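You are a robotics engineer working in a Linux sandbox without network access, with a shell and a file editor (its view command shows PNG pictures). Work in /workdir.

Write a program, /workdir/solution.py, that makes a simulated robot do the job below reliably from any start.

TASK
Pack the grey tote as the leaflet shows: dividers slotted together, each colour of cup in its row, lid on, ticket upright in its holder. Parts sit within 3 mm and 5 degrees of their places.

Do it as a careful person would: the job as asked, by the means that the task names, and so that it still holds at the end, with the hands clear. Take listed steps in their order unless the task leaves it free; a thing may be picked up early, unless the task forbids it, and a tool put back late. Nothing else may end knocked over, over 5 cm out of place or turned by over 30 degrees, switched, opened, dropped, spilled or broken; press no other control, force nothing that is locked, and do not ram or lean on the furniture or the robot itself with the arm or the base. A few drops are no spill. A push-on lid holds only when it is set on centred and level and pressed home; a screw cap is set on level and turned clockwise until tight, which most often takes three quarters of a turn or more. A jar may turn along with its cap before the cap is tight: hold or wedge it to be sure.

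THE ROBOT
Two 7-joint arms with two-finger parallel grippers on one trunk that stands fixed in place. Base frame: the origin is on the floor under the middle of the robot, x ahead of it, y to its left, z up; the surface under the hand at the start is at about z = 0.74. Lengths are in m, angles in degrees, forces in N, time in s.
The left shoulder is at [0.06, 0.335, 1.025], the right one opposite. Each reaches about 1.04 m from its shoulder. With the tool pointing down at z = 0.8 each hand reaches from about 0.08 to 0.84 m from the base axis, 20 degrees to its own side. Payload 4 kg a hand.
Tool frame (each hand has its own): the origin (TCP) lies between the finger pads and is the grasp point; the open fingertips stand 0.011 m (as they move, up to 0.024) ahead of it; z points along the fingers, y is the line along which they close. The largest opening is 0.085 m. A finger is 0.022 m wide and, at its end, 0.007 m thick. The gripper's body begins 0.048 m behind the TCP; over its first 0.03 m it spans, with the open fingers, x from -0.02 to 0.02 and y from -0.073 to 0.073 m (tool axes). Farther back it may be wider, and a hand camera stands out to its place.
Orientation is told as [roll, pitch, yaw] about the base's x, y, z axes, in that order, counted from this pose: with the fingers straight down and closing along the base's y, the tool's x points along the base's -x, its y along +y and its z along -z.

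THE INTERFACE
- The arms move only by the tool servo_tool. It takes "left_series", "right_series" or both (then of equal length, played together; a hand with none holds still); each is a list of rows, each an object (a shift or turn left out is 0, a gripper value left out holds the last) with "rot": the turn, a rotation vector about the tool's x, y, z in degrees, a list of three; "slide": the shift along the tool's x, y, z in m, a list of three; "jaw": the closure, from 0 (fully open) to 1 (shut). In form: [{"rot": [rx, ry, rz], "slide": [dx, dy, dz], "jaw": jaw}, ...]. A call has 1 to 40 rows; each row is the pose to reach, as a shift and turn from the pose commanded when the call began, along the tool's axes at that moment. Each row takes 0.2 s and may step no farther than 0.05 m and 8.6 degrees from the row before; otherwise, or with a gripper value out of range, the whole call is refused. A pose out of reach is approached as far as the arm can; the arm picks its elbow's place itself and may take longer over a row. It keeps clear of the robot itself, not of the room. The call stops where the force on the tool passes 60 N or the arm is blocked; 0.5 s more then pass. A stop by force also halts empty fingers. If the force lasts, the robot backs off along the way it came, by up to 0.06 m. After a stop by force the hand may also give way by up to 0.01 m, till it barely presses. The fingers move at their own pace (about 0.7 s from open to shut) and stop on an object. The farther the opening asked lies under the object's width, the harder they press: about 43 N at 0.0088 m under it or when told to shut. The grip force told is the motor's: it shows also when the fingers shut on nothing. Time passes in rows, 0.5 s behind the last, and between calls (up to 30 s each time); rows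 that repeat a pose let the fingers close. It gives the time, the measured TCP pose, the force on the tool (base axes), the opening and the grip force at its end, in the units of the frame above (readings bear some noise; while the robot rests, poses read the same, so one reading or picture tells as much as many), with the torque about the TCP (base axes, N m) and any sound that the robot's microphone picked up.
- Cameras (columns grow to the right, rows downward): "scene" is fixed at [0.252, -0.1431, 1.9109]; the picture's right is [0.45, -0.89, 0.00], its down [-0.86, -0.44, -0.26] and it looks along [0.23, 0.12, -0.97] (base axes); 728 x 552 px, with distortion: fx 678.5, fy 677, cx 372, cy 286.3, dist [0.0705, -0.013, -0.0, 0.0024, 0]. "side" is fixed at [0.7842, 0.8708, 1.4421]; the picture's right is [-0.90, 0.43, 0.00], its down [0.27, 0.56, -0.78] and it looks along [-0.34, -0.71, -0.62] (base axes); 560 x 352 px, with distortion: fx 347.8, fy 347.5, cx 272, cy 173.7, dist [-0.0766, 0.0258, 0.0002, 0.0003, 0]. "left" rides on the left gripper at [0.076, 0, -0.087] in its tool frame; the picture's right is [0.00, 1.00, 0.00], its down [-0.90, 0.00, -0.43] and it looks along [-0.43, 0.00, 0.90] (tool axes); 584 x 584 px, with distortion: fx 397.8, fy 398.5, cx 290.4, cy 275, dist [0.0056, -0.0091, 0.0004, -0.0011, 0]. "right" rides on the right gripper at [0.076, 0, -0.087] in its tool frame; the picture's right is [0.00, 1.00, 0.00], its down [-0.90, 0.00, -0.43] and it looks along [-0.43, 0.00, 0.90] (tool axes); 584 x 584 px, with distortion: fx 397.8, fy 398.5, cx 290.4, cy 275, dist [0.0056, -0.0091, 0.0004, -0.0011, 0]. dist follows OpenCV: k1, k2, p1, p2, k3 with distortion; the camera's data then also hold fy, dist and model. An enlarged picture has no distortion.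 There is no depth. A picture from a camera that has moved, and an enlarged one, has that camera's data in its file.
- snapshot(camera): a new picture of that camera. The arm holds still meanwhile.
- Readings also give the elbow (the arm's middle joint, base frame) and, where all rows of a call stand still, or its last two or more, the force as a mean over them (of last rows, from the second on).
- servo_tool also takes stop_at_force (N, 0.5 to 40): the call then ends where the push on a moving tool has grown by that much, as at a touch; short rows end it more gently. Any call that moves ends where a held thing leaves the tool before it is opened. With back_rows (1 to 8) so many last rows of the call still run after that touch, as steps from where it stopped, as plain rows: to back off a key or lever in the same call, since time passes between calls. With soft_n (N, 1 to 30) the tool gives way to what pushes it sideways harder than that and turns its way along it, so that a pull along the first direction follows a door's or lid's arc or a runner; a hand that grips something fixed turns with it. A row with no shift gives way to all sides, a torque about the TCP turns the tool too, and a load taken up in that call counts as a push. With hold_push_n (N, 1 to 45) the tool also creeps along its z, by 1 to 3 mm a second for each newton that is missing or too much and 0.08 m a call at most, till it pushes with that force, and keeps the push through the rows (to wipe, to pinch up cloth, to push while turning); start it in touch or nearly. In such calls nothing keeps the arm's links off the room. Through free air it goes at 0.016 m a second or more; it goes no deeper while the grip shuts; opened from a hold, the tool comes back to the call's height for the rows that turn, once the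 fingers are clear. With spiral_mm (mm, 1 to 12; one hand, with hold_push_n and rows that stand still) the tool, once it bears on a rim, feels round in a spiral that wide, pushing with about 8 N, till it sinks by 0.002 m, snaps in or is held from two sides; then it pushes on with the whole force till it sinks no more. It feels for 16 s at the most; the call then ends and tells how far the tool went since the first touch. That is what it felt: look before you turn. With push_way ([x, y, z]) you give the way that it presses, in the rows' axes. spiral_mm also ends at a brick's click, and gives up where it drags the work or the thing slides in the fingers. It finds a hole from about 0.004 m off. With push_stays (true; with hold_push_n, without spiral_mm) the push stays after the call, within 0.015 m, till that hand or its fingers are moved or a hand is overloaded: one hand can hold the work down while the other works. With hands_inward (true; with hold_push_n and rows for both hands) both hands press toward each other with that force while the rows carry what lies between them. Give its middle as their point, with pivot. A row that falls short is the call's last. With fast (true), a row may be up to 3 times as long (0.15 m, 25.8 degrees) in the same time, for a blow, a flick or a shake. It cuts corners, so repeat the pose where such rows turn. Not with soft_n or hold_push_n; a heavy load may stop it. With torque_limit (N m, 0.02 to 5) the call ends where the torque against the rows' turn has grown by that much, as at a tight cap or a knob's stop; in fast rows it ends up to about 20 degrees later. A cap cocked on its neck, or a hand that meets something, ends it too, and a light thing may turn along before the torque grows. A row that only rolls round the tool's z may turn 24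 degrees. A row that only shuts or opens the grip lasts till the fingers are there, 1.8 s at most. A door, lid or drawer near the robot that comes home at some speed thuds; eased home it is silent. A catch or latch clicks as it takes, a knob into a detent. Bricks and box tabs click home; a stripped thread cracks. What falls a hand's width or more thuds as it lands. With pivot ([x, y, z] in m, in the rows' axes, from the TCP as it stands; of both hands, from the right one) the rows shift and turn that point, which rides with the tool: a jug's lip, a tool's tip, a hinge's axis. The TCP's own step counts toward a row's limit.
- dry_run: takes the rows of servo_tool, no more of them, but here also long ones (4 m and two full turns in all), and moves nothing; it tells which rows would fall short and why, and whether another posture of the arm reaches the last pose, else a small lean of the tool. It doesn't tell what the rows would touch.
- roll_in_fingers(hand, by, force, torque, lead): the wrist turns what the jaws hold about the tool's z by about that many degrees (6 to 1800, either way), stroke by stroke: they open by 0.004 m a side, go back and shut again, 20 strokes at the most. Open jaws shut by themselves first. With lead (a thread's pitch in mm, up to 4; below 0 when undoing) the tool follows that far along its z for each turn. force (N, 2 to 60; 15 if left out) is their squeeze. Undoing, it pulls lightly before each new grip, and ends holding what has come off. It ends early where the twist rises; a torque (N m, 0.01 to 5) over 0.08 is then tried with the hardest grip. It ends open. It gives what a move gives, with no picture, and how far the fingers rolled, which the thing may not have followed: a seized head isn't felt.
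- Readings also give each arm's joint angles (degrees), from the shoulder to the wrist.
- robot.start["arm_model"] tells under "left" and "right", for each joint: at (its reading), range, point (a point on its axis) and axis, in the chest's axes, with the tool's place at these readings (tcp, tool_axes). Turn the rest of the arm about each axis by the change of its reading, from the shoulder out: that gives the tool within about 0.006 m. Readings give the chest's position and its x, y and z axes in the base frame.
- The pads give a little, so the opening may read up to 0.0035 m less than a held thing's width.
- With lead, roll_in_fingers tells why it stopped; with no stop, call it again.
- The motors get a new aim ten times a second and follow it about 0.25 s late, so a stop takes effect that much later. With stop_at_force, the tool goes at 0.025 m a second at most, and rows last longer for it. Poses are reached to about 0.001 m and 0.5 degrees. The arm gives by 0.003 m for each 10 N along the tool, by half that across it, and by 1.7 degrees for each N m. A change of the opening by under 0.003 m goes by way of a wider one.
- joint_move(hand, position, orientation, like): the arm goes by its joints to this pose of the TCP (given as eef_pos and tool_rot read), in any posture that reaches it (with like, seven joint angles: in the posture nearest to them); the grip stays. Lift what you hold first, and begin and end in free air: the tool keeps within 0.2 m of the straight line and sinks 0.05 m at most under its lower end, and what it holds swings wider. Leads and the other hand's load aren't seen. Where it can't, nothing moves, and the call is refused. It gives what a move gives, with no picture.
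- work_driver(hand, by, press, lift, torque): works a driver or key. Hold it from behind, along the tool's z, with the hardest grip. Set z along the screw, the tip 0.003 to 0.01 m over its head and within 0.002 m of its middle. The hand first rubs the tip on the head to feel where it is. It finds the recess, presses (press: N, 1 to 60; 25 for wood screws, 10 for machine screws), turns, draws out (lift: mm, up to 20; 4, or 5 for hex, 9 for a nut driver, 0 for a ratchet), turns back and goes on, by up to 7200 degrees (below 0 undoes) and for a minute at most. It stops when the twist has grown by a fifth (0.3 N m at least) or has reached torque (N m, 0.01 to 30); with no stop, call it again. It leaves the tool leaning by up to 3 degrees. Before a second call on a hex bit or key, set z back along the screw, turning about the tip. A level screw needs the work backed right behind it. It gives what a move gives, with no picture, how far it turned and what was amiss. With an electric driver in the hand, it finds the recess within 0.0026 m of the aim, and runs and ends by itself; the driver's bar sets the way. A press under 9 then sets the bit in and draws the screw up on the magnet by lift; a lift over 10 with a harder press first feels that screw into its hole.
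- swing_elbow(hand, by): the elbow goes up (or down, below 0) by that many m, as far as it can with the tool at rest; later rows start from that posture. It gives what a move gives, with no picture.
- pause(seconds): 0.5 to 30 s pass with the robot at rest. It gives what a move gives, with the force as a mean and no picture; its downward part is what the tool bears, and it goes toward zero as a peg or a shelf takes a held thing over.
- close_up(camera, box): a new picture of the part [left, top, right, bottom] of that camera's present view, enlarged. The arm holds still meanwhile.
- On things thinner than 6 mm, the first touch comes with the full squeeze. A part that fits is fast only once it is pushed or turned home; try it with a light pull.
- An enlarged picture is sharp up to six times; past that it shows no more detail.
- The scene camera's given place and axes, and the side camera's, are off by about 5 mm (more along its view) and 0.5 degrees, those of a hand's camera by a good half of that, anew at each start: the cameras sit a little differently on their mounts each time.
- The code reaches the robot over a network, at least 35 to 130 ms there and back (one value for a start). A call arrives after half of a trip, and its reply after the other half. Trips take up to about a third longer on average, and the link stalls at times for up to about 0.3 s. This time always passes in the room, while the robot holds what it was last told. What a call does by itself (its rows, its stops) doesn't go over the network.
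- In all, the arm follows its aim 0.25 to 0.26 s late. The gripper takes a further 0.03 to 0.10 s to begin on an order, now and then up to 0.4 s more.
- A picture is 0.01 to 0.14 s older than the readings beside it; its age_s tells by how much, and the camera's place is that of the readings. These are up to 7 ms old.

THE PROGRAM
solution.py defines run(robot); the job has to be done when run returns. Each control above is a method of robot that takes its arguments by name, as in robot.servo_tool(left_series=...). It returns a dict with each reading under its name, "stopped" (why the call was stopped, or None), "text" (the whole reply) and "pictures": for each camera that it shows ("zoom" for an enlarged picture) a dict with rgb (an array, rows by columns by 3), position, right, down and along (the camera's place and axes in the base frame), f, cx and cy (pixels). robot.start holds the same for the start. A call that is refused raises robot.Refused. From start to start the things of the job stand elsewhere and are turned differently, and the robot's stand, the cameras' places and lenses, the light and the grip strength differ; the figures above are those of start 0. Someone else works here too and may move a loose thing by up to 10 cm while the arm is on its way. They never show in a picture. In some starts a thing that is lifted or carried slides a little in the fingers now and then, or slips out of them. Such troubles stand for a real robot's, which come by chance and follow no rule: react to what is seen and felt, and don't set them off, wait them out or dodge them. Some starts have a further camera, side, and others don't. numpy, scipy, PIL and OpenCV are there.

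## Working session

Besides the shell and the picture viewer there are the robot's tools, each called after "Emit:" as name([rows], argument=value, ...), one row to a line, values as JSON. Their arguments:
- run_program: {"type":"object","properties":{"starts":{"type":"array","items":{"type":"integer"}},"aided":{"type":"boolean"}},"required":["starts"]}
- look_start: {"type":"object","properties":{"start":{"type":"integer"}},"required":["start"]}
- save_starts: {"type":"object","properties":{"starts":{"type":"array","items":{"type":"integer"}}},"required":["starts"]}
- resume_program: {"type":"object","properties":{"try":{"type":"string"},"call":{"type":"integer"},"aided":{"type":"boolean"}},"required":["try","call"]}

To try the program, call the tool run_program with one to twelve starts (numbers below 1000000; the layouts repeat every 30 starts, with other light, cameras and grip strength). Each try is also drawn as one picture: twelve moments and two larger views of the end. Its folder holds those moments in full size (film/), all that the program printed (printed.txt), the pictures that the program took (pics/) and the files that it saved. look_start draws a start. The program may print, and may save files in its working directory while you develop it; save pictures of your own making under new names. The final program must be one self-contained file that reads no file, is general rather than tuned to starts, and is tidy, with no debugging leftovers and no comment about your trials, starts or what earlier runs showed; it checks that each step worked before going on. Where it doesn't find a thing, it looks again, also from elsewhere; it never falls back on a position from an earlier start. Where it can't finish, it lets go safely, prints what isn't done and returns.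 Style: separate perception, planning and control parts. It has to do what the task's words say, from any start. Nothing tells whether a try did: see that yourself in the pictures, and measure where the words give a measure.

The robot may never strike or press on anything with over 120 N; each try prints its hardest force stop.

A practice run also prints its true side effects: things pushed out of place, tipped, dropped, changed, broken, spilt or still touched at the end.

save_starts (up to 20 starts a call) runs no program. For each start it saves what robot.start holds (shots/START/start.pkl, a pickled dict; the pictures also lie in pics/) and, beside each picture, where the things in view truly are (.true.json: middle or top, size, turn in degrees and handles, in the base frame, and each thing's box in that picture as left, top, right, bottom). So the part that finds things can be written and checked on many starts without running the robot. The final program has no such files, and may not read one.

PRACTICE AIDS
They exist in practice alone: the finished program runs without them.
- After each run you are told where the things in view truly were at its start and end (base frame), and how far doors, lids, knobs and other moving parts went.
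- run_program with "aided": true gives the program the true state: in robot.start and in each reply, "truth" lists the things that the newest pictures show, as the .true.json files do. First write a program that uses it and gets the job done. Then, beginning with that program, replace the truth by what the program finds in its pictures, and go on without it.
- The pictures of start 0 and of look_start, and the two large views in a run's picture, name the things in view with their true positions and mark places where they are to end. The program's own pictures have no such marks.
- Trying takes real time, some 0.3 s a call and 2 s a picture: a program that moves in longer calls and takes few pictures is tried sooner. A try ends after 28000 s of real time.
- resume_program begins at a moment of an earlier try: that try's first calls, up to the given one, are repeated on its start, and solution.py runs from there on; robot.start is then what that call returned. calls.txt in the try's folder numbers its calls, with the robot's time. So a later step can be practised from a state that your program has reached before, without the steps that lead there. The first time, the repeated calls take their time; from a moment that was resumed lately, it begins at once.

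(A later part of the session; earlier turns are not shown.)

```bash
cd /workdir && sed -n 1,420p src/c_find.py
```

```text
# ------------------------------------------------------ seeking from above


class Ground:
    """A level grid on which pictures are laid flat to seek shapes in them."""

    def __init__(self, middle=(0.66, 0.0), span=(0.48, 0.80), cell=2 * MM):
        self.cell = cell
        self.shape = tuple(fft.next_fast_len(int(2 * half / cell)) for half in span)
        self.origin = np.array(middle[:2]) - np.array(self.shape) * cell / 2
        self.places = self.origin + np.moveaxis(np.indices(self.shape), 0, -1) * cell

    def field(self, views, height, feature):
        """A feature of the flattened pictures, as a mean over those that show the place."""
        points = np.dstack([self.places, np.full(self.shape, height)])
        total, count = 0, 0
        for view in views:
            pixels = view.project(points)
            shown = cv2.erode(view.shows(pixels).astype(np.float32), None)
            total, count = total + feature(view.sample(view.rgb, pixels)) * shown, count + shown
        return total / np.maximum(count, 1)

    def match(self, values, points, weights, yaws, turning=False):
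        """Best score and yaw, at each place, of a template of weighted points.

        With turning, values and weights are edge directions as doubled angles.
        """
        spectrum = fft.fft2(values.astype(np.complex64))
        best, best_yaw = np.full(self.shape, -np.inf), np.zeros(self.shape)
        for yaw in yaws:
            cells = np.round(Pose.flat(0, 0, 0, yaw)(points)[:, :2] / self.cell).astype(int) % self.shape
            kernel = np.zeros(self.shape, np.complex64)
            np.add.at(kernel, tuple(cells.T), weights * (np.exp(2j * yaw) if turning else 1))
            score = fft.ifft2(spectrum * fft.fft2(kernel).conj()).real
            best_yaw[score > best] = yaw
            best = np.maximum(best, score)
        return best, best_yaw

    def peaks(self, score, yaw, least, spacing, most):
        """The best separate places of a match, as level poses on the table."""
        score, found = score.copy(), []
        while len(found) < most and score.max() > least:
            cell = np.unravel_index(score.argmax(), self.shape)
            found.append(Pose.flat(*self.places[cell], TABLE, yaw[cell]))
            score[norm(self.places - self.places[cell]) < spacing] = -np.inf
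        return found

    def seek_outline(self, views, height, edges, yaws, least, spacing, most):
        """Level poses at which the pictures show these edges at this height."""
        directions = -(edges[:, 1, 0] + 1j * edges[:, 1, 1]) ** 2 / len(edges)
        matched = self.match(self.field(views, height, edge_directions), edges[:, 0], directions, yaws, True)
        return self.peaks(*matched, least, spacing, most)


def edge_directions(rgb):
    slope = (cv2.Sobel(rgb, -1, 0, 1, scale=1 / 8) + 1j * cv2.Sobel(rgb, -1, 1, 0, scale=1 / 8))
    doubled = (slope ** 2).mean(-1)
    doubled *= 1 / (np.abs(doubled) + 30)
    return cv2.GaussianBlur(doubled.real, (0, 0), 0.8) + 1j * cv2.GaussianBlur(doubled.imag, (0, 0), 0.8)


def yellowness(rgb):
    """Goes by hue, which tells the ticket from wood also where it shines."""
    red, green, blue = np.moveaxis(rgb, -1, 0)
    yellow = np.minimum(red, green) - blue - 1.5 * np.maximum(red - green, 0)
    return np.clip((yellow / (red + green + blue + 30) - 0.045) / 0.04, 0, 1)


def pale_ridges(rgb):
    pale = np.ascontiguousarray(rgb.min(-1))
    return np.clip(cv2.morphologyEx(pale, cv2.MORPH_TOPHAT, np.ones((5, 5))) / (pale + 10) / 0.4, 0, 1)


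def median_colour(views, points):
    colours = np.concatenate([view.colours(points) for view in views])
    return np.median(colours, 0) if len(colours) >= 4 else np.full(3, np.nan)


def patch(size, height, middle=(0, 0), count=6):
    """A small level grid of points."""
    ticks = np.linspace(-0.5, 0.5, count)
    return np.array([(middle[0] + u * size[0], middle[1] + v * size[1], height) for u in ticks for v in ticks])


# ------------------------------------------------------------ tote and lid

BOX_OUTLINE = np.concatenate([edges for _, edges in rectangle(TOTE, 0)])
HALF_CIRCLE = np.arange(0, 180, 2.5) * DEG


def handle_contrast(views, lid):
    """Brightness of the place of a lid's handle against the lid around it."""
    handle = median_colour(views, lid(patch(HANDLE * 0.6, LID[2] + HANDLE[2])))
    around = median_colour(views, lid(np.concatenate([patch((0.12, 0.02), LID[2], (0, y)) for y in (-0.05, 0.05)])))
    return handle.mean() / around.mean()


def find_tote(views, ground, lid=None, yaws=HALF_CIRCLE):
    """The open tote's pose; which way round it stands is left open."""
    best, spread = (0.6, None), slack(10, 10, 3, 0.05, 0.05, 3)
    for guess in ground.seek_outline(views, TABLE + TOTE[2], BOX_OUTLINE, yaws, 0.12, 0.05, 6):
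        if lid is None or norm((guess.p - lid.pose.p)[:2]) > 0.15:
            fits = [fit_edges([view], tote_edges, guess, spread, 10) for view in views]
            support = sum(fit.support * fit.shown for fit in fits) / (sum(fit.shown for fit in fits) + 25)
            if support > best[0]:
                best = support, max(fits, key=lambda fit: fit.support * fit.shown).pose
    return best[1] and Pose.flat(*best[1].p[:2], TABLE, best[1].yaw)


def holder_darkness(views, tote):
    """How dark the place of the ticket holder is against what lies beside it; None if unseen."""
    ratios = []
    for view in views:
        if tote.local(view.camera.p)[1] < HOLDER_LOW[1] - 0.03:
            middle, beside = (
                median_colour([view], tote([(x, y * MM, HOLDER_HIGH[2]) for x in xs for y in (-92, -93, -94)])).mean()
                for xs in (np.linspace(-0.025, 0.025, 8), (-0.06, -0.05, -0.042, 0.042, 0.05, 0.06)))
            ratios.append(middle / beside)
    return np.nanmedian(ratios) if np.isfinite(ratios).any() else None


def find_lid(views):
    guesses = Ground(cell=3 * MM).seek_outline(views, TABLE + BOARD + LID[2], BOX_OUTLINE, HALF_CIRCLE, 0.15, 0.05, 6)
    fits = [fit_edges(views, lid_edges, guess.shifted(Z * BOARD), slack(10, 10, 4, 2, 2, 3), 10) for guess in guesses]
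    fits = [fit for fit in fits if fit.good(0.4, 60) and handle_contrast(views, fit.pose) < 0.6]
    return Part("lid", max(fits, key=lambda fit: fit.support).pose) if fits else None


def find_leaflet(views):
    """The middle of the leaflet's foot, x pointing the way that it leans."""
    white = np.percentile([view.rgb.min(-1) for view in views], 98)

    def paperiness(rgb):
        return np.clip((rgb.min(-1) / white - 0.55) / 0.25, 0, 1)

    half = LEAFLET[1] / 2
    paper = patch((0.02, 2 * half - 0.01), 0, (0.018, 0), 12)
    front = patch((0.02, 2 * half), 0, (-0.018, 0), 12)
    ends = np.concatenate([patch((0.02, 0.02), 0, (0.005, side * (half + 0.025))) for side in (-1, 1)])
    weights = np.repeat([1 / len(paper), -0.8 / len(front), -0.2 / len(ends)], [len(paper), len(front), len(ends)])
    ground = Ground(cell=4 * MM)
    matched = ground.match(ground.field(views, TABLE + 5 * MM, paperiness), np.concatenate([paper, front, ends]),
                           weights, np.arange(-40, 41, 2) * DEG)
    face = np.array([(up, y, up) for up in np.linspace(0.05, 0.5, 8) for y in np.linspace(-0.48, 0.48, 20)]) * LEAFLET
    return next((foot for foot in ground.peaks(*matched, 0.45, 0.1, 3)
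                 if seen_share(views, foot(face)[None], paperiness)[0] > 0.5), None)


# ---------------------------------------------------- dividers and ticket


def find_standing_dividers(views, ground):
    """The dividers that stand on the board: light lines of the right length at their height."""
    ridges = ground.field(views, TABLE + BOARD + LONG[2], pale_ridges).astype(np.float32)
    count, labels = cv2.connectedComponents((ridges > 0.55).astype(np.uint8))
    along, tries = np.arange(-0.24, 0.24, MM), []
    for label in np.flatnonzero(np.bincount(labels.ravel(), minlength=count) > 20)[1:]:
        way, middle = cv2.fitLine(ground.places[labels == label], cv2.DIST_HUBER, 0, MM, 0.001).reshape(2, 2)
        for yaw in heading(way) + np.arange(-2, 2.1, 0.5) * DEG:
            places = middle + along[:, None] * level(yaw)[:2]
            profile = View.sample(ridges, ((places - ground.origin) / ground.cell)[:, ::-1]) - 0.4
            for kind, size in DIVIDERS.items():
                sums = np.convolve(profile, np.ones(round((size[0] - 2 * CHAMFER) / MM)), "same")
                tries.append((sums.max(), kind, Pose.flat(*places[sums.argmax()], TABLE + BOARD, yaw)))
    tried, found = [], []
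    for score, kind, guess in sorted(tries, key=lambda item: -item[0]):
        if score > 35 and all((np.abs(other.local(guess.p))[:2] > (0.2, 0.015)).any() for other in tried):
            tried.append(guess)
            fit = fit_edges(views, strip_edges(DIVIDERS[kind]), guess, slack(4, 3, 1, 0.1, 0.3, 2), 4)
            if fit.good(0.45, 60) and seen_share(views, fit.pose(patch((0.15, 0.04), 0))[None], woodiness)[0] > 0.3:
                found.append(Part(kind, fit.pose))
    return found


def find_standing_ticket(views, ground):
    middle = TABLE + BOARD + TICKET[2] / 2
    yellow = cv2.GaussianBlur(ground.field(views, middle, yellowness), (0, 0), 3)
    face = np.array([(x, 0, z) for x in np.linspace(-26, 26, 6) for z in np.linspace(16, 66, 6)]) * MM
    around = np.array([(x, 0, z) for x, z in [(s * 36, z) for s in (-1, 1) for z in (20, 35, 50, 65)]
                       + [(x, 79) for x in (-25, -10, 10, 25)]]) * MM
    shifts, fits = level_shifts(0.024, 0.002), []
    for spot in ground.peaks(yellow, 0 * yellow, 0.08, 0.06, 3):
        best = 0.15, None
        for yaw in HALF_CIRCLE[::2]:
            pose = Pose.flat(*spot.p[:2], TABLE + BOARD, yaw)
            score = (seen_share(views, pose(face) + shifts[:, None], yellowness)
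                     - seen_share(views, pose(around) + shifts[:, None], yellowness))
            if score.max() > best[0]:
                best = score.max(), pose.shifted(shifts[score.argmax()])
        if best[1]:
            fits.append((best[0], fit_ticket(views, ticket_edges, best[1], slack(5, 5, 1, 2, 0.3, 5))))
    return Part("ticket", max(fits, key=lambda item: item[0] * item[1].support)[1].pose) if fits else None


def fit_ticket(views, model, guess, spread):
    """Fits the ticket to its yellow patch first, as its print and the wood have edges of their own."""
    patches = [view.silhouette(yellowness, guess(SOLIDS["ticket"][0])) for view in views]
    rough = fit_edges(patches, model, guess, spread, 20)
    return replace(rough, pose=fit_edges(views, model, rough.pose, slack(1, 1, 1, 1, 0.3, 1), 2.5).pose)


def upright_grid(xs, zs):
    return np.array([(x, 0, z) for x in xs for z in zs]) * MM


# Points of a plate's notches or label, and plain points to compare them with.
MARKS = {"long divider": [upright_grid(xs, range(23, 35, 2)) for xs in ((-58, 0, 58), (-46, -12, 12, 46))],
         "short divider": [upright_grid(xs, range(2, 14, 2)) for xs in ((-29, 29), (-41, -17, 17, 41))],
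         "ticket": [upright_grid(range(-20, 21, 2), (25, 28, 31)), upright_grid((-24, -5, 0, 5, 24), (8, 12, 16))]}


def mark_contrast(views, kind, pose):
    """How clearly the marks that tell a plate's top from its bottom are seen at this pose."""
    facing = [view for view in views if abs(unit(pose.local(view.camera.p))[1]) > 0.3]
    contrasts = [np.abs(np.log(np.divide(*(median_colour([view], pose(points)) + 10 for points in MARKS[kind])))).max()
                 for view in facing]
    return np.nanmax(contrasts + [0.0])


def divider_likeness(views, kind, pose):
    """How well the image of a divider at this pose is a patch without colour that is lighter than what is round it."""
    def inside_and_outside(view):
        _, pixels, normals, _ = place_edges(view, pose, plate_edges(kind))
        inward = normals * np.sign(((view.project(pose(Z * LONG[2] / 2)) - pixels) * normals).sum(1))[:, None]
        return pixels + 2 * inward, pixels - 3 * inward

    inside, outside = paired_colours(views, inside_and_outside)
    face = pose(upright_grid(np.linspace(-0.47, 0.47, 40) * PLATES[kind][0] / MM, range(6, 31, 4)))
    grey = seen_share(views, face[None], lambda rgb: np.ptp(rgb, axis=-1) < 0.2 * rgb.max(-1))[0]
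    return grey * np.sum(inside.min(1) > 1.1 * outside.min(1)) / (len(inside) + 1)


def borne_out(views, kind, fit):
    """Whether a plate is at the fitted pose: a clear outline or clear marks make up for the other."""
    return (fit.good(0.35, 120) and fit.support + 0.5 * min(1, mark_contrast(views, kind, fit.pose)) > 0.72
            and (kind == "ticket" or divider_likeness(views, kind, fit.pose) > 0.62))


def pale_bands(rgb):
    return cv2.morphologyEx(np.ascontiguousarray(rgb.min(-1)), cv2.MORPH_TOPHAT, np.ones((25, 25))) / 255


def divider_guesses(views, kind, region, known):
    """Likely poses: each pale band in the first view is tried at all heights and slants in the others."""
    size, top, soft = PLATES[kind], views[0], [view.blurred(2.0) for view in views]
    pale, guesses = region.field([top.without(*known)], TABLE + 0.03, pale_bands), []
    for width in (2 * MM, 14 * MM, 30 * MM):
        band = [patch((size[0], breadth), 0, (0, aside), 24) for breadth, aside in
                ((width, 0), (0, width / 2 + 6 * MM), (0, -width / 2 - 6 * MM))]
        matched = region.match(pale, np.concatenate(band), np.repeat([1, -0.5, -0.5], 24 ** 2) / 24 ** 2, HALF_CIRCLE)
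        for hint in region.peaks(*matched, 0.04, 0.02, 3):
            hint, tries = hint.shifted(Z * 0.03), []
            ray = (top.camera.p - hint.p) / (top.camera.p - hint.p)[2]
            shifts = np.array([ray * up + hint.R[:, 1] * off for up in range(-28, 50, 4) for off in (-5, 0, 5)]) * MM
            for roll, pitch in itertools.product(np.arange(-75, 91, 15) * DEG, signed(0, 4, 8, 13, 18)):
                pose = hint @ Pose(R=turn(Y * pitch) @ turn(X * roll)) @ Pose(-Z * size[2] / 2)
                scores = scan(soft, plate_edges(kind), pose, shifts) - 0.1 * abs(pitch)
                scores[pose(SOLIDS[kind][0])[:, 2].min() + shifts[:, 2] < TABLE - 4 * MM] = 0
                tries.append((scores.max(), pose.shifted(shifts[scores.argmax()])))
            guesses += [pose for _, pose in sorted(tries, key=lambda item: -item[0])[:3]]
    return guesses


def fit_divider(views, kind, guess):
    model, shifts = plate_edges(kind), np.arange(-25, 26)[:, None] * MM
    pose = fit_edges(views, model, guess, slack(1, 4, 4, 8, 3, 2), 6).pose
    shifts = shifts * pose.R[:, 0]
    pose = pose.shifted(shifts[scan(views, model, pose, shifts).argmax()])
    return fit_edges(views, model, pose, slack(2, 2, 2, 4, 1, 1), 4)


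def fit_stray_ticket(views, region):
    spots = region.peaks(cv2.GaussianBlur(region.field(views, TABLE + 0.02, yellowness), (0, 0), 8),
                         np.zeros(region.shape), 0.05, 1, 1)
    fits = []
    for spot in spots:
        patches = [view.silhouette(yellowness, spot(corners((-0.04, -0.04, 0), (0.04, 0.04, 0.07)))) for view in views]
        for yaw, (roll, height) in itertools.product(HALF_CIRCLE[::12], ((90, 10), (60, 25), (120, 25), (0, 43))):
            guess = Pose(spot.p + Z * height * MM, turn(Z * yaw) @ turn(X * roll * DEG)) @ Pose(-Z * TICKET[2] / 2)
            fits.append(fit_edges(patches, ticket_edges, guess, slack(20, 20, 20, 20, 20, 20), 40))
    return fits


def coincide(plate, other):
    return (np.abs((plate.middle - other.middle) @ other.pose.R) < (0.1, 0.005, 0.012)).all()


def find_stray_plate(views, kind, spot, others, known):
    """A plate in any pose near the spot that is none of the other plates; known solids are passed over.

    Its marks tell which way up it lies; the steeper it stands, the likelier it has kept its top up.
    """
    region = Ground(spot, (0.22, 0.22))
    if kind == "ticket":
        fits = fit_stray_ticket(views, region)
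    else:
        fits = [fit_divider(views, kind, guess) for guess in divider_guesses(views, kind, region, known)]
    for fit in sorted(fits, key=lambda fit: -fit.support):
        ways_up = [fit.pose, fit.pose @ Pose(Z * PLATES[kind][2], turn(Y * np.pi))]
        fit.pose = max(ways_up, key=lambda pose: mark_contrast(views, kind, pose) + 2 * pose.R[2, 2] ** 3)
        part = Part(kind, fit.pose, stray=True)
        if borne_out(views, kind, fit) and not any(coincide(part, other) for other in others):
            return part
    return None


def seen_share(views, points, feature):
    """Mean of a colour feature over each row of points, where they are shown."""
    total, count = 0, 1e-6
    for view in views:
        pixels = view.project(points)
        shown = view.shows(pixels)
        total, count = total + (feature(view.sample(view.rgb, pixels)) * shown).sum(1), count + shown.sum(1)
    return total / count


# -------------------------------------------------------------------- cups

SURE = 0.55
CUP_MIDDLE = Z * CUP_HEIGHT / 2
ON_ITS_SIDE = Pose((0, 0, 21.5 * MM), turn(Y * 87 * DEG)) @ Pose(-CUP_MIDDLE)
UPSIDE_DOWN = Pose(Z * CUP_HEIGHT, turn(Y * np.pi))
CUP_SIDE = np.concatenate([
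    line((a[0] - CUP_HEIGHT / 2, side * a[1], 0), (b[0] - CUP_HEIGHT / 2, side * b[1], 0), trim=MM)
    for a, b in (((0, 0), CUP_PROFILE[0]), CUP_PROFILE[[1, 2]], CUP_PROFILE[[2, 3]], CUP_PROFILE[[3, 5]],
                 (CUP_PROFILE[5], (CUP_HEIGHT, 0))) for side in (-1, 1)])


def colour_name(rgb):
    red, green, blue = rgb / rgb.sum()
    if blue - max(red, green) > 0.1:
        return "blue"
    if green - (red + blue) / 2 > 0.038 and green > red:
        return "green"
    return "white" if max(red, green, blue) - min(red, green, blue) < 0.085 else None


def paired_colours(views, pixel_pairs):
    """Colours at two sets of pixels in each view, where it shows both of a pair."""
    pairs = []
    for view in views:
        pixels = np.stack(pixel_pairs(view), 1)
        pairs.append(view.sample(view.rgb, pixels)[view.shows(pixels).all(1)])
    return np.moveaxis(np.concatenate(pairs), 1, 0)


def rim_evidence(views, pose):
    """Colour of a standing cup, and the share of its rim that is lighter than the hollow."""
    rings = [pose(circle(radius * MM, CUP_HEIGHT, 48)) for radius in (21.7, 17.5)]
    rim, hollow = paired_colours(views, lambda view: [view.project(points) for points in rings])
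    if len(rim) < 20:
        return None, 0.0
    return colour_name(np.median(rim + hollow, 0)), np.mean(rim.max(1) > 1.1 * hollow.max(1))


def body_evidence(views, pose):
    """Colour of a cup seen from outside, and how well its body stands out as one patch."""
    def inside_and_outside(view):
        border, middle = view.project(pose(outline(view, pose, CUP_POINTS)[:, 0])), view.project(pose(CUP_MIDDLE))
        return [middle + (border - middle) * share for share in (0.72, 1.2)]

    inside, outside = (np.log(colours + 12) for colours in paired_colours(views, inside_and_outside))
    if len(inside) < 25:
        return None, 0.0
    name = colour_name(np.exp(np.median(inside, 0)) - 12)
    gain = inside - outside
    if name == "blue":
        return name, np.mean(gain[:, 2] - gain[:, 0] > 0.3)
    greener = (gain[:, 1] - gain[:, 0] > 0.25) & (name == "green")
    return name, np.mean(greener | (gain[:, 1:].mean(1) > 0.15))


def cup_slack(pose):
    return slack(3, 5, 5, 8, 2, 0.01) if 1 < pose.tilt < 2 else slack(5, 5, 4, 0.3, 0.3, 0.01)


def scanned(views, model, poses, span):
    """Each pose at its best small level shift, the best borne out first."""
    nearest = min(norm(view.camera.p - poses[0].p) for view in views)
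    shifts, tries = level_shifts(span, np.clip(nearest / 200, MM, 2 * MM)), []
    for pose in poses:
        scores = scan(views, model, pose, shifts)
        tries.append((scores.max(), pose.shifted(shifts[scores.argmax()])))
    return [pose for _, pose in sorted(tries, key=lambda item: -item[0])]


def standing_cup(views, spot, span=0.008, levels=(TABLE, TABLE + BOARD)):
    """Colour, pose and certainty of a cup that stands near this spot, on one of the levels."""
    guesses = [scanned(views, cup_rim_edges, [Pose((*spot[:2], height))], span)[0] for height in levels]
    fit = max((fit_edges(views, cup_rim_edges, guess, slack(5, 5, 0.2, 0.05, 0.05, 0.01), 4) for guess in guesses),
              key=lambda fit: fit.support)
    colour, evidence = rim_evidence(views, fit.pose)
    return colour, fit.pose, evidence * fit.support ** 0.5


def fallen_cup(views, guesses, span=0.008, reaches=(4,)):
    fits = [fit_edges(views, cup_edges, guess, cup_slack(guess), reach)
            for guess in scanned(views, cup_edges, guesses, span)[:3] for reach in reaches]
    fit = max(fits, key=lambda fit: fit.support)
    colour, evidence = body_evidence(views, fit.pose)
    return colour, fit.pose, evidence * fit.support ** 0.5


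def find_cups(views, ground, hidden=()):
    """The cups on the table, but for those whose image falls on one of the hidden solids."""
    sights = [view.without(*hidden) for view in views]
    rim = ring((CUP_RADIUS + CUP_BORE) / 2, 0)
    spots = ground.seek_outline(views, TABLE + BOARD / 2 + CUP_HEIGHT, rim, [0], 0.22, 0.03, 40)
    spots += ground.seek_outline(views, TABLE + CUP_RADIUS, CUP_SIDE, np.arange(0, 360, 15) * DEG, 0.28, 0.03, 40)
    fallen = [UPSIDE_DOWN] + [Pose.flat(0, 0, 0, yaw * DEG) @ ON_ITS_SIDE for yaw in range(0, 360, 15)]
    found = []
    for spot in spots:
        foot = Pose(spot.p + Z * BOARD / 2)
        probe = foot(circle(0.008, 0.7 * CUP_HEIGHT, 4))
        showing = [view for view, sight in zip(views, sights) if sight.shows(view.project(probe)).all()]
        if showing and all(norm(foot(CUP_MIDDLE) - pose(CUP_MIDDLE)) > 0.03 for _, pose, score in found if score > 0.7):
            found.append(standing_cup(showing, foot.p))
            if found[-1][2] < 0.6:
```

```bash
cd /workdir && sed -n 420,570p src/c_find.py
```

```text
            if found[-1][2] < 0.6:
                found.append(fallen_cup(showing, [foot @ rest for rest in fallen]))
    cups = []
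    for colour, pose, score in sorted(found, key=lambda item: -item[2]):
        if colour and score > SURE and all(norm(pose(CUP_MIDDLE) - cup.middle) > 0.038 for cup in cups):
            cups.append(Part("cup", pose, colour))
    return cups


# ------------------------------------------------------------- the table top


def woodiness(rgb):
    return np.clip(((rgb[..., 0] - rgb[..., 2]) / (rgb.sum(-1) + 30) - 0.03) / 0.04, 0, 1)


def blueness(rgb):
    return np.clip(((rgb[..., 2] - rgb[..., :2].max(-1)) / (rgb.sum(-1) + 30) - 0.08) / 0.04, 0, 1)


def disc(radius, cell):
    return cv2.getStructuringElement(cv2.MORPH_ELLIPSE, (2 * round(radius / cell) + 1,) * 2)


def find_cloth(views):
    """Places that are covered by blue cloth."""
    ground = Ground()
    blue = (ground.field(views, TABLE + 0.02, blueness) > 0.4).astype(np.uint8)
    wide = cv2.morphologyEx(blue, cv2.MORPH_OPEN, disc(0.04, ground.cell))
    return ground.places[cv2.dilate(wide, disc(0.015, ground.cell)) > 0]


def find_flats(views, things):
    """Spots, among these points of things on the table, that lie wholly on a board or wholly off it."""
    ground = Ground(cell=5 * MM)
    wood, seen = (ground.field(views, TABLE + BOARD / 2, feature) for feature in (woodiness, lambda rgb: 1))
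    among = np.zeros(ground.shape, np.uint8)
    cells = np.round((things[:, :2] - ground.origin) / ground.cell).astype(np.int32)
    cv2.fillConvexPoly(among, cv2.convexHull(cells[:, ::-1].copy()), 1)
    flats = []
    for height, even in ((TABLE + BOARD, wood > 0.7), (TABLE, wood < 0.2)):
        inside = cv2.erode(among * even * (seen > 0), disc(0.035, ground.cell)) > 0
        flats += [np.append(place, height) for place in ground.places[::6, ::6][inside[::6, ::6]]]
    return flats


# ------------------------------------------------------- measuring close by

MODELS = {"long divider": strip_edges(LONG), "short divider": strip_edges(SHORT),
          "lid": lid_edges, "ticket": ticket_edges}


def remeasure_cup(cup, views):
    if cup.upright:
        levels = (TABLE + TOTE_FLOOR,) if cup.place else (TABLE, TABLE + BOARD)
        colour, pose, score = standing_cup(views, cup.pose.p, 0.012, levels)
        pose = Pose.flat(*pose.p, cup.pose.yaw)
    else:
        turned = [Pose(cup.middle, turn(Z * angle * DEG)) @ Pose(-cup.middle) @ cup.pose for angle in (0, -12, 12)]
        colour, pose, score = fallen_cup(views, turned, 0.012, (4, 12))
    return pose if colour == cup.colour and score > (SURE if cup.upright else SURE / 2) else None


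def remeasure_divider(divider, views):
    """The first view has to show the divider whole, since only its ends tell where its middle is."""
    guess, model = divider.pose, MODELS[divider.kind]
    if not divider.place:
        seen = [part.pose for part in find_standing_dividers(views[:1], Ground(guess.p, (0.25, 0.25)))
                if part.kind == divider.kind and (np.abs(guess.local(part.pose.p)) < (0.08, 0.01, 1)).all()]
        if not seen:
            return None
        guess = Pose.flat(*seen[0].p, guess.yaw + wrap(seen[0].yaw - guess.yaw, np.pi))
    for view in views:
        fit = fit_edges([view], model, guess, slack(2, 3, 0.3, 0.1, 0.1, 2), 8)
        guess = fit.pose
    return fit.pose if fit.good(0.45) else None


def remeasure_lid(lid, views):
    guess = scanned(views[:1], lid_edges, [lid.pose], 0.008)[0]
    fit = fit_edges(views, lid_edges, guess, slack(5, 5, 3, 1.5, 1.5, 2), 6)
    return fit.pose if fit.good(0.45) else None


def remeasure_ticket(ticket, views):
    """The first two views have to show its faces."""
    model = ticket_top_edges if ticket.place else ticket_edges
    fit = fit_ticket(views[:2], model, ticket.pose, slack(8, 8, 1, 3, 0.3, 6))
    return fit.pose if fit.good(0.4) else None


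def remeasure_stray(plate, views):
    """The views have to show it from above and from either side."""
    if plate.kind == "ticket":
        fit = fit_ticket(views, ticket_edges, plate.pose, slack(8, 8, 8, 8, 8, 8))
    else:
        fit = fit_divider(views, plate.kind, plate.pose)
    return fit.pose if borne_out(views, plate.kind, fit) else None


def remeasure(part, views):
    """The part's pose from close views, the last of which must bear it out; None if it is not there."""
    if part.stray:
        return remeasure_stray(part, views)
    pose = {"cup": remeasure_cup, "lid": remeasure_lid, "ticket": remeasure_ticket}.get(
        part.kind, remeasure_divider)(part, views)
    model = MODELS.get(part.kind, cup_rim_edges if part.upright else cup_edges)
    last = pose and fit_edges(views[-1:], model, pose, slack(1.5, 1.5, 1.5, 1, 1, 1.5), 6)
    return pose if last and (last.shown < 15 or last.support > 0.35) else None


def track_tote(views, tote, covered):
    """The tote's pose if it stands about where it stood, else None; covered tells that its lid is on."""
    model, frame = (lid_edges, LID_PLACE) if covered else (tote_edges, Pose())
    fit = fit_edges(views, model, tote @ frame, slack(1.5, 1.5, 0.7, 0.2, 0.2, 0.7), 9)
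    return Pose.flat(*fit.pose.p[:2], TABLE, fit.pose.yaw) if fit.good(0.55, 12) else None


def find_packed(part, views, place):
    """The pose of a part that should be at this place in the tote; None if it is not there."""
    if part.kind == "cup":
        colour, pose, score = standing_cup(views, place.p, 0.006, place.p[2:])
        return Pose(pose.p, place.R) if colour == part.colour and score > 0.45 else None
    if part.kind in DIVIDERS:
        model, rises = MODELS[part.kind], Z * np.arange(-2, 30, 0.5)[:, None] * MM
        scores = scan(views, model, place, rises) - rises[:, 2]
        fit = fit_edges(views, model, place.shifted(rises[scores.argmax()]), slack(0.3, 0.2, 3, 0.1, 2, 0.1), 5)
    elif part.kind == "lid":
        fit = fit_edges(views, lid_edges, place, slack(3, 3, 4, 3, 3, 3), 10)
    else:
        fit = fit_ticket(views, ticket_top_edges, place, slack(2, 1, 8, 3, 3, 1))
    if not fit.good(0.35 if part.kind == "ticket" else 0.45):
        return None
    # Heights are seen only roughly, and nothing can sit lower than its place.
    return fit.pose.shifted(-Z * min(place.local(fit.pose.p)[2], 1.5 * MM if part.kind == "ticket" else 0))


def held_cup(view, expected):
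    """The pose of a cup that hangs on the fingers, as far as it can be made out."""
    fit = fit_edges([view], cup_edges, expected, slack(2, 1, 3, 1.5, 1.5, 0.01), 12)
    return fit.pose if fit.good(0.3) else expected


def held_plate(view, kind, expected):
    """The pose of a plate that is held across its breadth, as far as it can be made out."""
    spread = slack(0.5, 3, 5, 3, 0.3, 4) if kind == "ticket" else slack(5, 3, 0.5, 4, 0.3, 3)
    fit = fit_edges([view], plate_edges(kind), expected, spread, 12)
    return fit.pose if fit.good(0.4, 20) else expected
```

```bash
cd /workdir && cat src/g_control.py
```

```text
# ================================================================== control


class Setback(Exception):
    """A step went wrong; the scene has to be looked at again before going on."""


class Lost(Setback):
    """What the hand held has left it."""


# A picture that shows too little can also make a computation fail.
TROUBLES = (Setback, ValueError, cv2.error)


def jaw_for(opening):
    """The closure that gives this opening."""
    openings, closures = (0, 13, 16.7, 25.5, 34.4, 55.5, 59.5, 85), (1, 0.845, 0.8, 0.7, 0.6, 0.35, 0.3, 0)
    return float(np.interp(opening / MM, openings, closures))


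class Arm:
    """One arm: its readings, its moves and its camera.

    Rows count from the commanded pose, which is not told; aim estimates it. Each
    move ends with an error of its own, so aim takes over only a share of that.
    """

    def __init__(self, robot, side):
        self.robot, self.side, self.mount = robot, side, Mount()
        self.load, self.grip = None, None
        self.read(robot.start)
        self.aim = self.tool

    def read(self, reply):
        def value(name):
            return reply[f"{self.side}_{name}"]

        axes = Rotation.from_euler("xyz", value("tool_rot"), degrees=True).as_matrix()
        self.tool = Pose(value("eef_pos"), axes @ DOWN)
        self.opening = value("width")
        self.elbow, self.joints = np.array(value("elbow")), np.array(value("joint angles")) * DEG
        roll = self.joints[6]
        self.twist = bearing(self.side, self.tool) + np.pi + (-roll if self.side == "left" else roll)

    @property
    def sag(self):
        """How far the elbow has swung away from straight up, about the line from shoulder to wrist."""
        way = unit(wrist(self.tool) - SHOULDERS[self.side])
        return angle_between(np.cross(way, self.elbow - SHOULDERS[self.side]), np.cross(way, Z))

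    @property
    def wound(self):
        """Whether the arm is twisted in itself, which brings its joints to their stops early."""
        return np.abs(self.joints[[0, 2, 4]]).max() > 95 * DEG

    @property
    def bulk(self):
        return bulk(self.opening, self.load)

    def order(self, control, **arguments):
        try:
            reply = control(**arguments)
        except self.robot.Refused as refusal:
            raise Setback(f"the {self.side} arm refused: {refusal}") from None
        self.read(reply)
        return reply

    def send(self, rows, **options):
        """Plays rows; tells why they were stopped, if they were."""
        reply = self.order(self.robot.servo_tool, **{f"{self.side}_series": rows}, **options)
        if reply["stopped"] or "hold_push_n" in options:
            self.aim = self.tool
        if self.load and "left the tool" in (reply["stopped"] or ""):
            raise (Setback if self.holds() else Lost)(f"the {self.load.name} slipped in the fingers")
        return reply["stopped"]

    def follow(self, goals, stride, swivel, opening=None, **options):
        poses = list(path(self.side, self.aim, self.twist, goals, stride, swivel))
        for first in range(0, len(poses), 16):
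            if len(poses) > 9 and not options and self.sag > 20 * DEG:
                self.raise_elbow()
            steps = [self.aim.step_to(pose) for pose in poses[first:first + 16]]
            rows = [{"slide": step[:3].tolist(), "rot": (step[3:] / DEG).tolist()} for step in steps]
            if opening is not None:
                rows[0]["jaw"] = jaw_for(opening)
            stopped = self.send(rows, **options)
            if stopped:
                return stopped
            self.aim = self.aim @ Pose.of(steps[-1])
        error = self.aim.step_to(self.tool)
        self.aim = self.aim @ Pose.of(error * (1 if norm(error[:3]) > 0.012 else 0.4 if len(poses) == 1 else 0.15))
        return None

    def move(self, *goals, stride=0.035, opening=None, within=0.02):
        """Moves through free air by way of these poses."""
        stopped = self.follow(goals, stride, 7 * DEG, opening)
        if not stopped and norm(self.tool.p - goals[-1].p) > 0.012:
            self.raise_elbow()
            stopped = self.follow(goals[-1:], 0.01, 3 * DEG)
        if stopped or norm(self.tool.p - goals[-1].p) > within:
            raise Setback(f"the {self.side} arm did not get there: {stopped or 'it fell short'}")

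    def feel(self, goal, force, stride=0.005):
        """Moves slowly to the goal; tells whether it met this force on the way."""
        return bool(self.follow([goal], stride, 3 * DEG, stop_at_force=force))

    def settle(self, goal, within=0.6 * MM):
        """Corrects what is left of the last move's error."""
        for _ in range(6):
            error = self.tool.step_to(goal)
            if norm(error[:3] @ self.tool.R[:2].T) < within and norm(error[:3]) < 2 * within \
                    and norm(error[3:]) < 0.3 * DEG:
                break
            self.move(goal, stride=0.005)

    def lower(self, goal, clearance, force, up=Z):
        """Comes straight down on the goal, slowly over the last stretch; gives the height that is left."""
        above = goal.shifted(up * clearance)
        self.move(above, stride=0.012)
        self.settle(above, MM)
        self.feel(goal, force, 0.02)
        return (self.tool.p - goal.p) @ up

    def thread(self, goal, ways, span, within, mouth=8 * MM, force=3.5):
        """Feels for a narrow opening under the load, up to span mm along these ways; tells whether it sank in.

        Over the depth of the mouth it goes slowly and stops at this force.
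        """
        shifts = [sign * step * MM * way for step in range(1, span + 1) for way in ways for sign in (-1, 1)]
        height = self.tool.p[2] + 2 * MM
        for aim in [goal, goal] + [goal.shifted(shift) for shift in shifts]:
            self.settle(Pose((*aim.p[:2], height), aim.R), 0.5 * MM)
            if not self.feel(Pose((*aim.p[:2], height - mouth), aim.R), force, 2 * MM):
                self.feel(aim, 5, 3 * MM)
            if self.tool.p[2] - goal.p[2] < within:
                return True
            height = self.tool.p[2] + 3 * MM
        return False

    def press(self, force, rows=6):
        """Presses straight down, then eases off."""
        down = -Z @ self.tool.R
        self.send([{"slide": [0, 0, 0]}] * rows, hold_push_n=force, push_way=down.tolist())
        self.send([{"slide": (-down * force * 0.5 * MM).tolist()}])

    def rub(self, shifts, force):
        """Moves by way of these level shifts while it presses down."""
        rows = [{"slide": (shift @ self.aim.R).tolist()} for shift in shifts]
        self.send(rows, hold_push_n=force, push_way=(-Z @ self.aim.R).tolist())

    def set_fingers(self, opening):
        self.send([{"jaw": jaw_for(opening)}])

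    def holds(self):
        return self.grip is not None and self.grip.reads[0] < self.opening < self.grip.reads[1]

    def may_hold(self):
        """Fingers that are spread within a cup can give way, so their opening does not prove that it is gone."""
        return self.load is not None and (self.holds() or self.grip.sunk > 0)

    def check_hold(self):
        if not self.may_hold():
            raise Lost(f"the {self.load.name} is not in the fingers")

    def raise_elbow(self):
        self.order(self.robot.swing_elbow, hand=self.side, by=0.15)

    def unwind(self):
        angles = Rotation.from_matrix(self.tool.R @ DOWN).as_euler("xyz", degrees=True)
        self.order(self.robot.joint_move, hand=self.side, position=self.tool.p.tolist(), orientation=angles.tolist(),
                   like=[0, 5, 0, 110, 0, 65, 0])
        self.aim = self.tool

    def look(self):
        picture = self.robot.snapshot(camera=self.side)["pictures"][self.side]
        return View(picture, self.mount, self.opening, self.grip.sunk if self.load else 0.0)


class Mover:
    """Takes the arms about the scene, clear of what stands in it."""

    def __init__(self, robot, scene):
        self.scene = scene
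        self.arms = {side: Arm(robot, side) for side in SHOULDERS}

    def arm(self, side):
        """The arm of this side, ready to work and with the other one out of its way."""
        if self.arms[side].wound and not self.arms[side].load:
            self.park(self.arms[side])
        self.park(self.arms[opposite(side)])
        return self.arms[side]

    def arm_at(self, spot):
        """The arm whose hand is nearest to this spot, with the other one out of its way."""
        return self.arm(min(self.arms, key=lambda side: norm((self.arms[side].tool.p - spot)[:2])))

    def park(self, arm):
        if norm(arm.tool.p - PARKS[arm.side].p) > 0.03:
            self.travel(arm, [PARKS[arm.side]])
            if arm.wound and not arm.load:
                arm.unwind()

    def lift(self, arm, spare=0.0):
        """Raises the hand until it and its load are clear of all things, with this height to spare."""
        clear = self.scene.terrain().hover(arm.tool, arm.bulk).shifted(Z * spare)
        if clear.p[2] > arm.tool.p[2] + 8 * MM:
            arm.move(clear, stride=0.012)

    def travel(self, arm, goals, opening=None, within=0.02):
        """Goes to the first of the goals to which there is a clear way."""
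        terrain = self.scene.terrain()
        points = arm.bulk if opening is None else np.concatenate([arm.bulk, bulk(opening)])
        if not terrain.room(arm.tool(points)):
            arm.move(terrain.hover(arm.tool, points), stride=0.012)
        for goal in itertools.islice(goals, 4):
            way = route(arm.side, arm.tool, arm.twist, goal, terrain, points)
            if way:
                return arm.move(*way, opening=opening, within=within)
        raise Setback(f"the {arm.side} arm has no clear way")

    def hover(self, arm, tool, opening=None, peek=0.0):
        """Goes over the pose; if it can, by peek along the tool's x from there."""
        terrain, points = self.scene.terrain(), arm.bulk if opening is None else bulk(opening)
        self.travel(arm, (terrain.hover(tool @ Pose(X * shift), points) for shift in (peek, 0)), opening)

    def look_at(self, arm, target, distance, slant=(0, 0, 0), twists=None, opening=None):
        points = arm.bulk if opening is None else bulk(opening)
        self.travel(arm, viewpoints(arm.side, arm.tool, np.array(target), distance, self.scene.terrain(),
                                    points, slant, twists), opening, 0.08)
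        return arm.look()
```

```bash
cd /workdir && sed -n 1,290p src/j_job.py
```

```text
# ================================================================== the job

# How far from its place a part may be seen to sit: at first, and when it has been put in anew.
NEAR, NEAR_ENOUGH = 2 * MM, 2.5 * MM
# How far a hand has to stand off a part's middle for its camera to see the part's end.
PEEKS = {"long divider": 0.029}

# ------------------------------------------------------------- looking about


def towards(side, pose, axis):
    """That one of the two directions along an axis of the pose which is nearer to the arm's shoulder."""
    way = unit(pose.R @ axis * (1, 1, 0))
    return way if way @ (SHOULDERS[side] - pose.p) > 0 else -way


def broadside(pose):
    """The twists at which the pose's x axis lies across the picture."""
    return [pose.yaw + np.pi / 2, pose.yaw - np.pi / 2]


class Scout:
    """Keeps the scene up to date by looking."""

    SWEEP = {"left": ((0.78, 0.4), (0.5, 0.52), (0.45, 0.33), (0.58, 0.1)),
             "right": ((0.5, -0.42), (0.82, -0.44), (0.82, -0.12), (0.5, -0.1))}
    SLANTS = ((-0.1, 0, 0), (-0.3, 0.3, 0), (-0.25, -0.3, 0))

    def __init__(self, mover):
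        self.mover, self.scene = mover, mover.scene
        self.sweeps, self.leads = itertools.count(), []

    def sweep(self):
        """Pictures of the whole table, each time from somewhat elsewhere."""
        slant, views = self.SLANTS[next(self.sweeps) % len(self.SLANTS)], []
        for side, spots in self.SWEEP.items():
            arm = self.mover.arm(side)
            views += [self.mover.look_at(arm, (*spot, TABLE), 0.48, slant, opening=0.085) for spot in spots]
        return views

    def orbit(self, side):
        """Pictures of the tote from all round, with the hand turned all ways."""
        arm, tote = self.mover.arm(side), self.scene.tote
        ahead, aside = heading(tote.p - SHOULDERS[side]), tote.R[:, 1]
        return [self.mover.look_at(arm, tote(Z * TOTE[2]), distance, aside * slant, [ahead + roll * DEG])
                for roll, distance, slant in ((270, 0.26, 0), (225, 0.33, 0.6), (180, 0.24, 0), (180, 0.42, 0),
                                              (135, 0.33, -0.6), (90, 0.26, 0))]

    def get_bearings(self):
        """Finds the tote, learns from it how the cameras sit, and then finds the parts."""
        scene, views = self.scene, self.sweep()
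        lid = find_lid(views)
        scene.tote, scene.loose = find_tote(views, Ground(cell=3 * MM), lid), [lid] if lid else []
        scene.leaflet = scene.leaflet or find_leaflet([view.without(*scene.large_things()) for view in views])
        if scene.tote is None or scene.leaflet is None:
            raise Setback("the tote or the leaflet is not in sight")
        close = self.orbit("right") + self.orbit("left")
        mounts = [arm.mount for arm in self.mover.arms.values()]
        fit = fit_edges(views + close, tote_edges, scene.tote, slack(6, 6, 0.3, 0.05, 0.05, 2), 16, mounts)
        for mount in mounts:
            mount.known = fit.good()
            mount.error = mount.error if mount.known else Pose()
        if not fit.good():
            raise Setback("the pictures of the tote disagree")
        scene.tote = Pose.flat(*fit.pose.p[:2], TABLE, fit.pose.yaw)
        self.find_holder(views + close)
        self.take_stock(views)

    def find_holder(self, views):
        """Turns the tote's frame so that the ticket holder is on its -y wall."""
        turns = [self.scene.tote, self.scene.tote @ HALF_TURN]
        if not any((holder_darkness(views, tote) or 1) < 0.65 for tote in turns):
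            for tote in turns:
                side = "left" if tote.R[1, 1] < 0 else "right"
                views.append(self.mover.look_at(self.mover.arm(side), tote(TICKET_PLACE.p), 0.25, -0.5 * tote.R[:, 1]))
        self.scene.tote = min(turns, key=lambda tote: holder_darkness(views, tote) or 0.85)

    def take_stock(self, views):
        """Lists anew the parts that are not packed yet; plates are easily overlooked, so the known ones are kept."""
        scene, ground = self.scene, Ground()
        scene.loose = [part for part in scene.loose if part.kind in PLATES] + list(filter(None, [find_lid(views)]))
        for plate in filter(None, find_standing_dividers(views, ground) + [find_standing_ticket(views, ground)]):
            known = [part for part in scene.loose + scene.packed if part.kind == plate.kind]
            if len(known) < COUNTS[plate.kind] and not scene.within_tote(plate) \
                    and not any(coincide(plate, other) for other in known):
                scene.add(plate)
                scene.pegs += map(plate.pose, PEGS[plate.kind])
                self.leads.append(plate.pose)
        cups = find_cups(views, ground, scene.large_things())
        scene.loose += [cup for cup in cups if not scene.within_tote(cup)]
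        scene.border = min([scene.border] + [cup.middle[1] - 0.02 for cup in cups])
        scene.cloth = find_cloth(views)
        things = [part.middle[None] for part in scene.loose if part.upright] + [scene.leaflet(LEAFLET_WEDGE[:2])]
        scene.flats = find_flats(views, np.concatenate(things + [scene.tote(corners(*block(TOTE)))]))

    def look_again(self):
        views = self.sweep()
        self.follow_tote(self.mover.arm("right"), views[-1])
        self.take_stock(views)

    def views_across(self, spot, yaw):
        """Views of a spot from above and from either side of this heading."""
        arm, pose = self.mover.arm("left" if spot[1] > 0 else "right"), Pose.flat(*spot, yaw)
        views = [self.mover.look_at(arm, spot, 0.3, towards(arm.side, pose, Y) * slant, broadside(pose))
                 for slant in (0, 0.55, -0.45)]
        return [view.without(*self.scene.screens()) for view in views]

    def seek_plate(self, kind):
        """Looks closely for a fallen plate, where plates were lost and in the tote; tells whether it found one."""
        scene, searched = self.scene, []
        others = [part for part in scene.loose + scene.packed if part.kind in DIVIDERS]
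        known = [part.solids[0] for part in others] + [scene.tote(wall[wall[:, 2] > 0]) for wall in TOTE_WALLS]
        known.append(scene.leaflet(LEAFLET_WEDGE))
        for lead in self.leads[:3] + [scene.tote] + self.leads[3:]:
            spot = np.append(lead.p[:2], TABLE + 0.02)
            if len(searched) < 5 and all(norm(spot - old) > 0.06 for old in searched):
                searched.append(spot)
                plate = find_stray_plate(self.views_across(spot, lead.yaw), kind, spot, others, known)
                if plate:
                    scene.add(plate)
                    return True
        return False

    def search(self, part, origin=None):
        """Looks for a part that is not at its pose; it may have been lost on its way from the origin."""
        if part.kind in PLATES:
            way = np.linspace(part.middle, part.middle if origin is None else origin, 3)
            self.leads = [Pose.flat(*spot, part.pose.yaw) for spot in way] + self.leads
        if part.kind not in PLATES or not self.seek_plate(part.kind):
            self.look_again()

    def parts(self, name):
        """The loose parts of this name; looks for them if none is known, and measures stray ones anew."""
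        if not self.scene.parts(name):
            self.look_again()
        if not self.scene.parts(name) and not (name in PLATES and self.seek_plate(name)):
            raise Setback(f"no {name} is in sight")
        for plate in [part for part in self.scene.parts(name) if part.stray]:
            self.measure(plate, self.views_across(plate.middle, plate.pose.yaw))
        return self.scene.parts(name)

    def follow_tote(self, arm, view):
        """Measures the tote in this view, or else from higher up; tells whether the view sufficed."""
        scene = self.scene
        tote = track_tote([view], scene.tote, scene.covered)
        if tote is not None:
            scene.move_tote(tote)
            return True
        self.look_at_tote(arm)
        return False

    def look_at_tote(self, arm, distance=0.36, twists=None):
        scene = self.scene
        views = [self.mover.look_at(arm, scene.tote(Z * TOTE[2]), distance, twists=twists)]
        ground = Ground(scene.tote.p, (0.3, 0.3), 3 * MM)
        found = find_tote(views, ground, None, scene.tote.yaw + np.arange(-45, 46, 2.5) * DEG)
        tote = found and track_tote(views, found, scene.covered)
        if tote is None:
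            raise Setback("the tote is not in sight")
        scene.move_tote(tote)

    def close_views(self, arm, part):
        """Views from which a loose part can be measured well."""
        if part.kind == "cup":
            return [] if part.upright else [self.mover.look_at(arm, part.middle, 0.22)]
        across = towards(arm.side, part.pose, Y)
        slants = {"ticket": (0.5, -0.4), "lid": (0.5, -0.1)}.get(part.kind, (0,))
        return [self.mover.look_at(arm, part.middle, 0.22 if part.kind == "ticket" else 0.3, across * slant,
                                   broadside(part.pose)) for slant in slants]

    def measure(self, part, views):
        """Updates the part's pose from close views; gives the shift from its old pose."""
        pose = remeasure(part, views)
        if pose is None:
            if not part.place:
                self.scene.remove(part)
                self.search(part)
            raise Setback(f"the {part.name} is no longer where it was")
        shift, part.pose = pose @ part.pose.inverse(), pose
        return shift

    def inspect(self, part):
        """Measures a packed part against the tote; forgets it if it is not in its place."""
        arm = self.mover.arm_at(self.scene.tote.p)
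        if part.kind in DIVIDERS:
            slant = 0.9 * towards(arm.side, part.pose, Y)
            views = [self.mover.look_at(arm, part.middle, 0.3, slant, broadside(part.pose))]
        elif part.kind != "cup":
            views = self.close_views(arm, part)
        elif norm((arm.tool.p - part.middle)[:2]) < 0.015:
            views = [arm.look()]
        else:
            views = [self.mover.look_at(arm, part.middle, 0.22)]
        if part.kind != "lid":
            self.follow_tote(arm, views[-1])
        pose = find_packed(part, views, self.scene.tote @ part.place)
        if pose is None:
            self.scene.remove(part)
            self.search(part)
            raise Setback(f"the {part.name} is not in its place")
        if part.kind == "lid" and pose.p[2] - TABLE - LID_PLACE.p[2] < NEAR:
            self.scene.move_tote(Pose.flat(*pose.p[:2], TABLE, pose.yaw))
        part.pose = pose

    def survey_cups(self):
        """Measures all packed cups from high over the tote; gives those that it cannot make out."""
        scene, arm = self.scene, self.mover.arm_at(self.scene.tote.p)
        views = [self.mover.look_at(arm, scene.tote((x, 0, TOTE[2])), 0.27, twists=broadside(scene.tote))
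                 for x in (-0.04, 0.04)]
        self.follow_tote(arm, views[-1])
        scene.move_tote(track_tote(views, scene.tote, False) or scene.tote)
        unseen = []
        for cup in [part for part in scene.packed if part.kind == "cup"]:
            pose = find_packed(cup, views, scene.tote @ cup.place)
            cup.pose = pose or cup.pose
            unseen += [] if pose else [cup]
        return unseen


# ------------------------------------------------------------------- packing


class Packer:
    """Does the job's steps; each one checks its own outcome."""

    def __init__(self, robot):
        self.scene = Scene()
        self.mover = Mover(robot, self.scene)
        self.scout = Scout(self.mover)
        self.errand, self.bound_for, self.failed = None, None, []

    def steps(self):
        yield "the first look round", self.begin
        yield "bringing the tote within reach", self.draw_tote_near
        for kind, place in DIVIDER_PLACES:
            yield f"a {kind}", functools.partial(self.pack, kind, place, self.slot_divider)
        for colour, place in CUP_PLACES:
            yield f"a {colour} cup", functools.partial(self.pack, f"{colour} cup", place, self.stand_cup)
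        yield "the check of the cups", self.check_cups
        yield "the lid", functools.partial(self.pack, "lid", LID_PLACE, self.put_lid_on)
        yield "the ticket", functools.partial(self.pack, "ticket", TICKET_PLACE, self.slide_ticket_in)

    def begin(self):
        for arm in self.mover.arms.values():
            self.mover.park(arm)
            arm.raise_elbow()
        self.scout.get_bearings()

    def draw_tote_near(self):
        """Slides the empty tote a little by one of its walls, if a place in it is hard to reach."""
        haul = None if self.failed else plan_haul(self.scene)
        if haul:
            self.errand, arm = haul, self.mover.arm(haul.side)
            self.scout.look_at_tote(arm)
            self.mover.hover(arm, self.scene.tote @ haul.grip.tool, haul.grip.free)
            self.grasp(arm, haul.grip, self.scene.tote, 0.02, "tote")
            arm.feel(arm.aim.shifted(haul.put.p - haul.taken.p), 15)
            self.free(arm)
            self.scout.look_at_tote(arm)

    def pack(self, name, place, put_in):
        """Sees to it that a part of this name sits in this place; one that sits badly is put in anew."""
        for within in (NEAR, NEAR, NEAR_ENOUGH):
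            if self.sits(place, within):
                return
            self.fill(name, place, put_in)
        if not self.sits(place, NEAR_ENOUGH):
            raise Setback(f"the {name} does not come to sit in its place")

    def fill(self, name, place, put_in):
        transfer = self.choose(name, place)
        arm = self.take(transfer, place)
        if transfer.put is None:
            arm, transfer = self.hand_over(arm, place)
        put_in(arm, transfer.put)
        self.release(arm, place)

    def sits(self, place, within):
        part = self.scene.occupant(place)
        if part is None:
            return False
        self.scout.inspect(part)
        if part.kind in DIVIDERS and not self.scene.seated(part, within):
            self.tamp(part)
            self.scout.inspect(part)
        return self.scene.seated(part, within)

    def check_cups(self):
```

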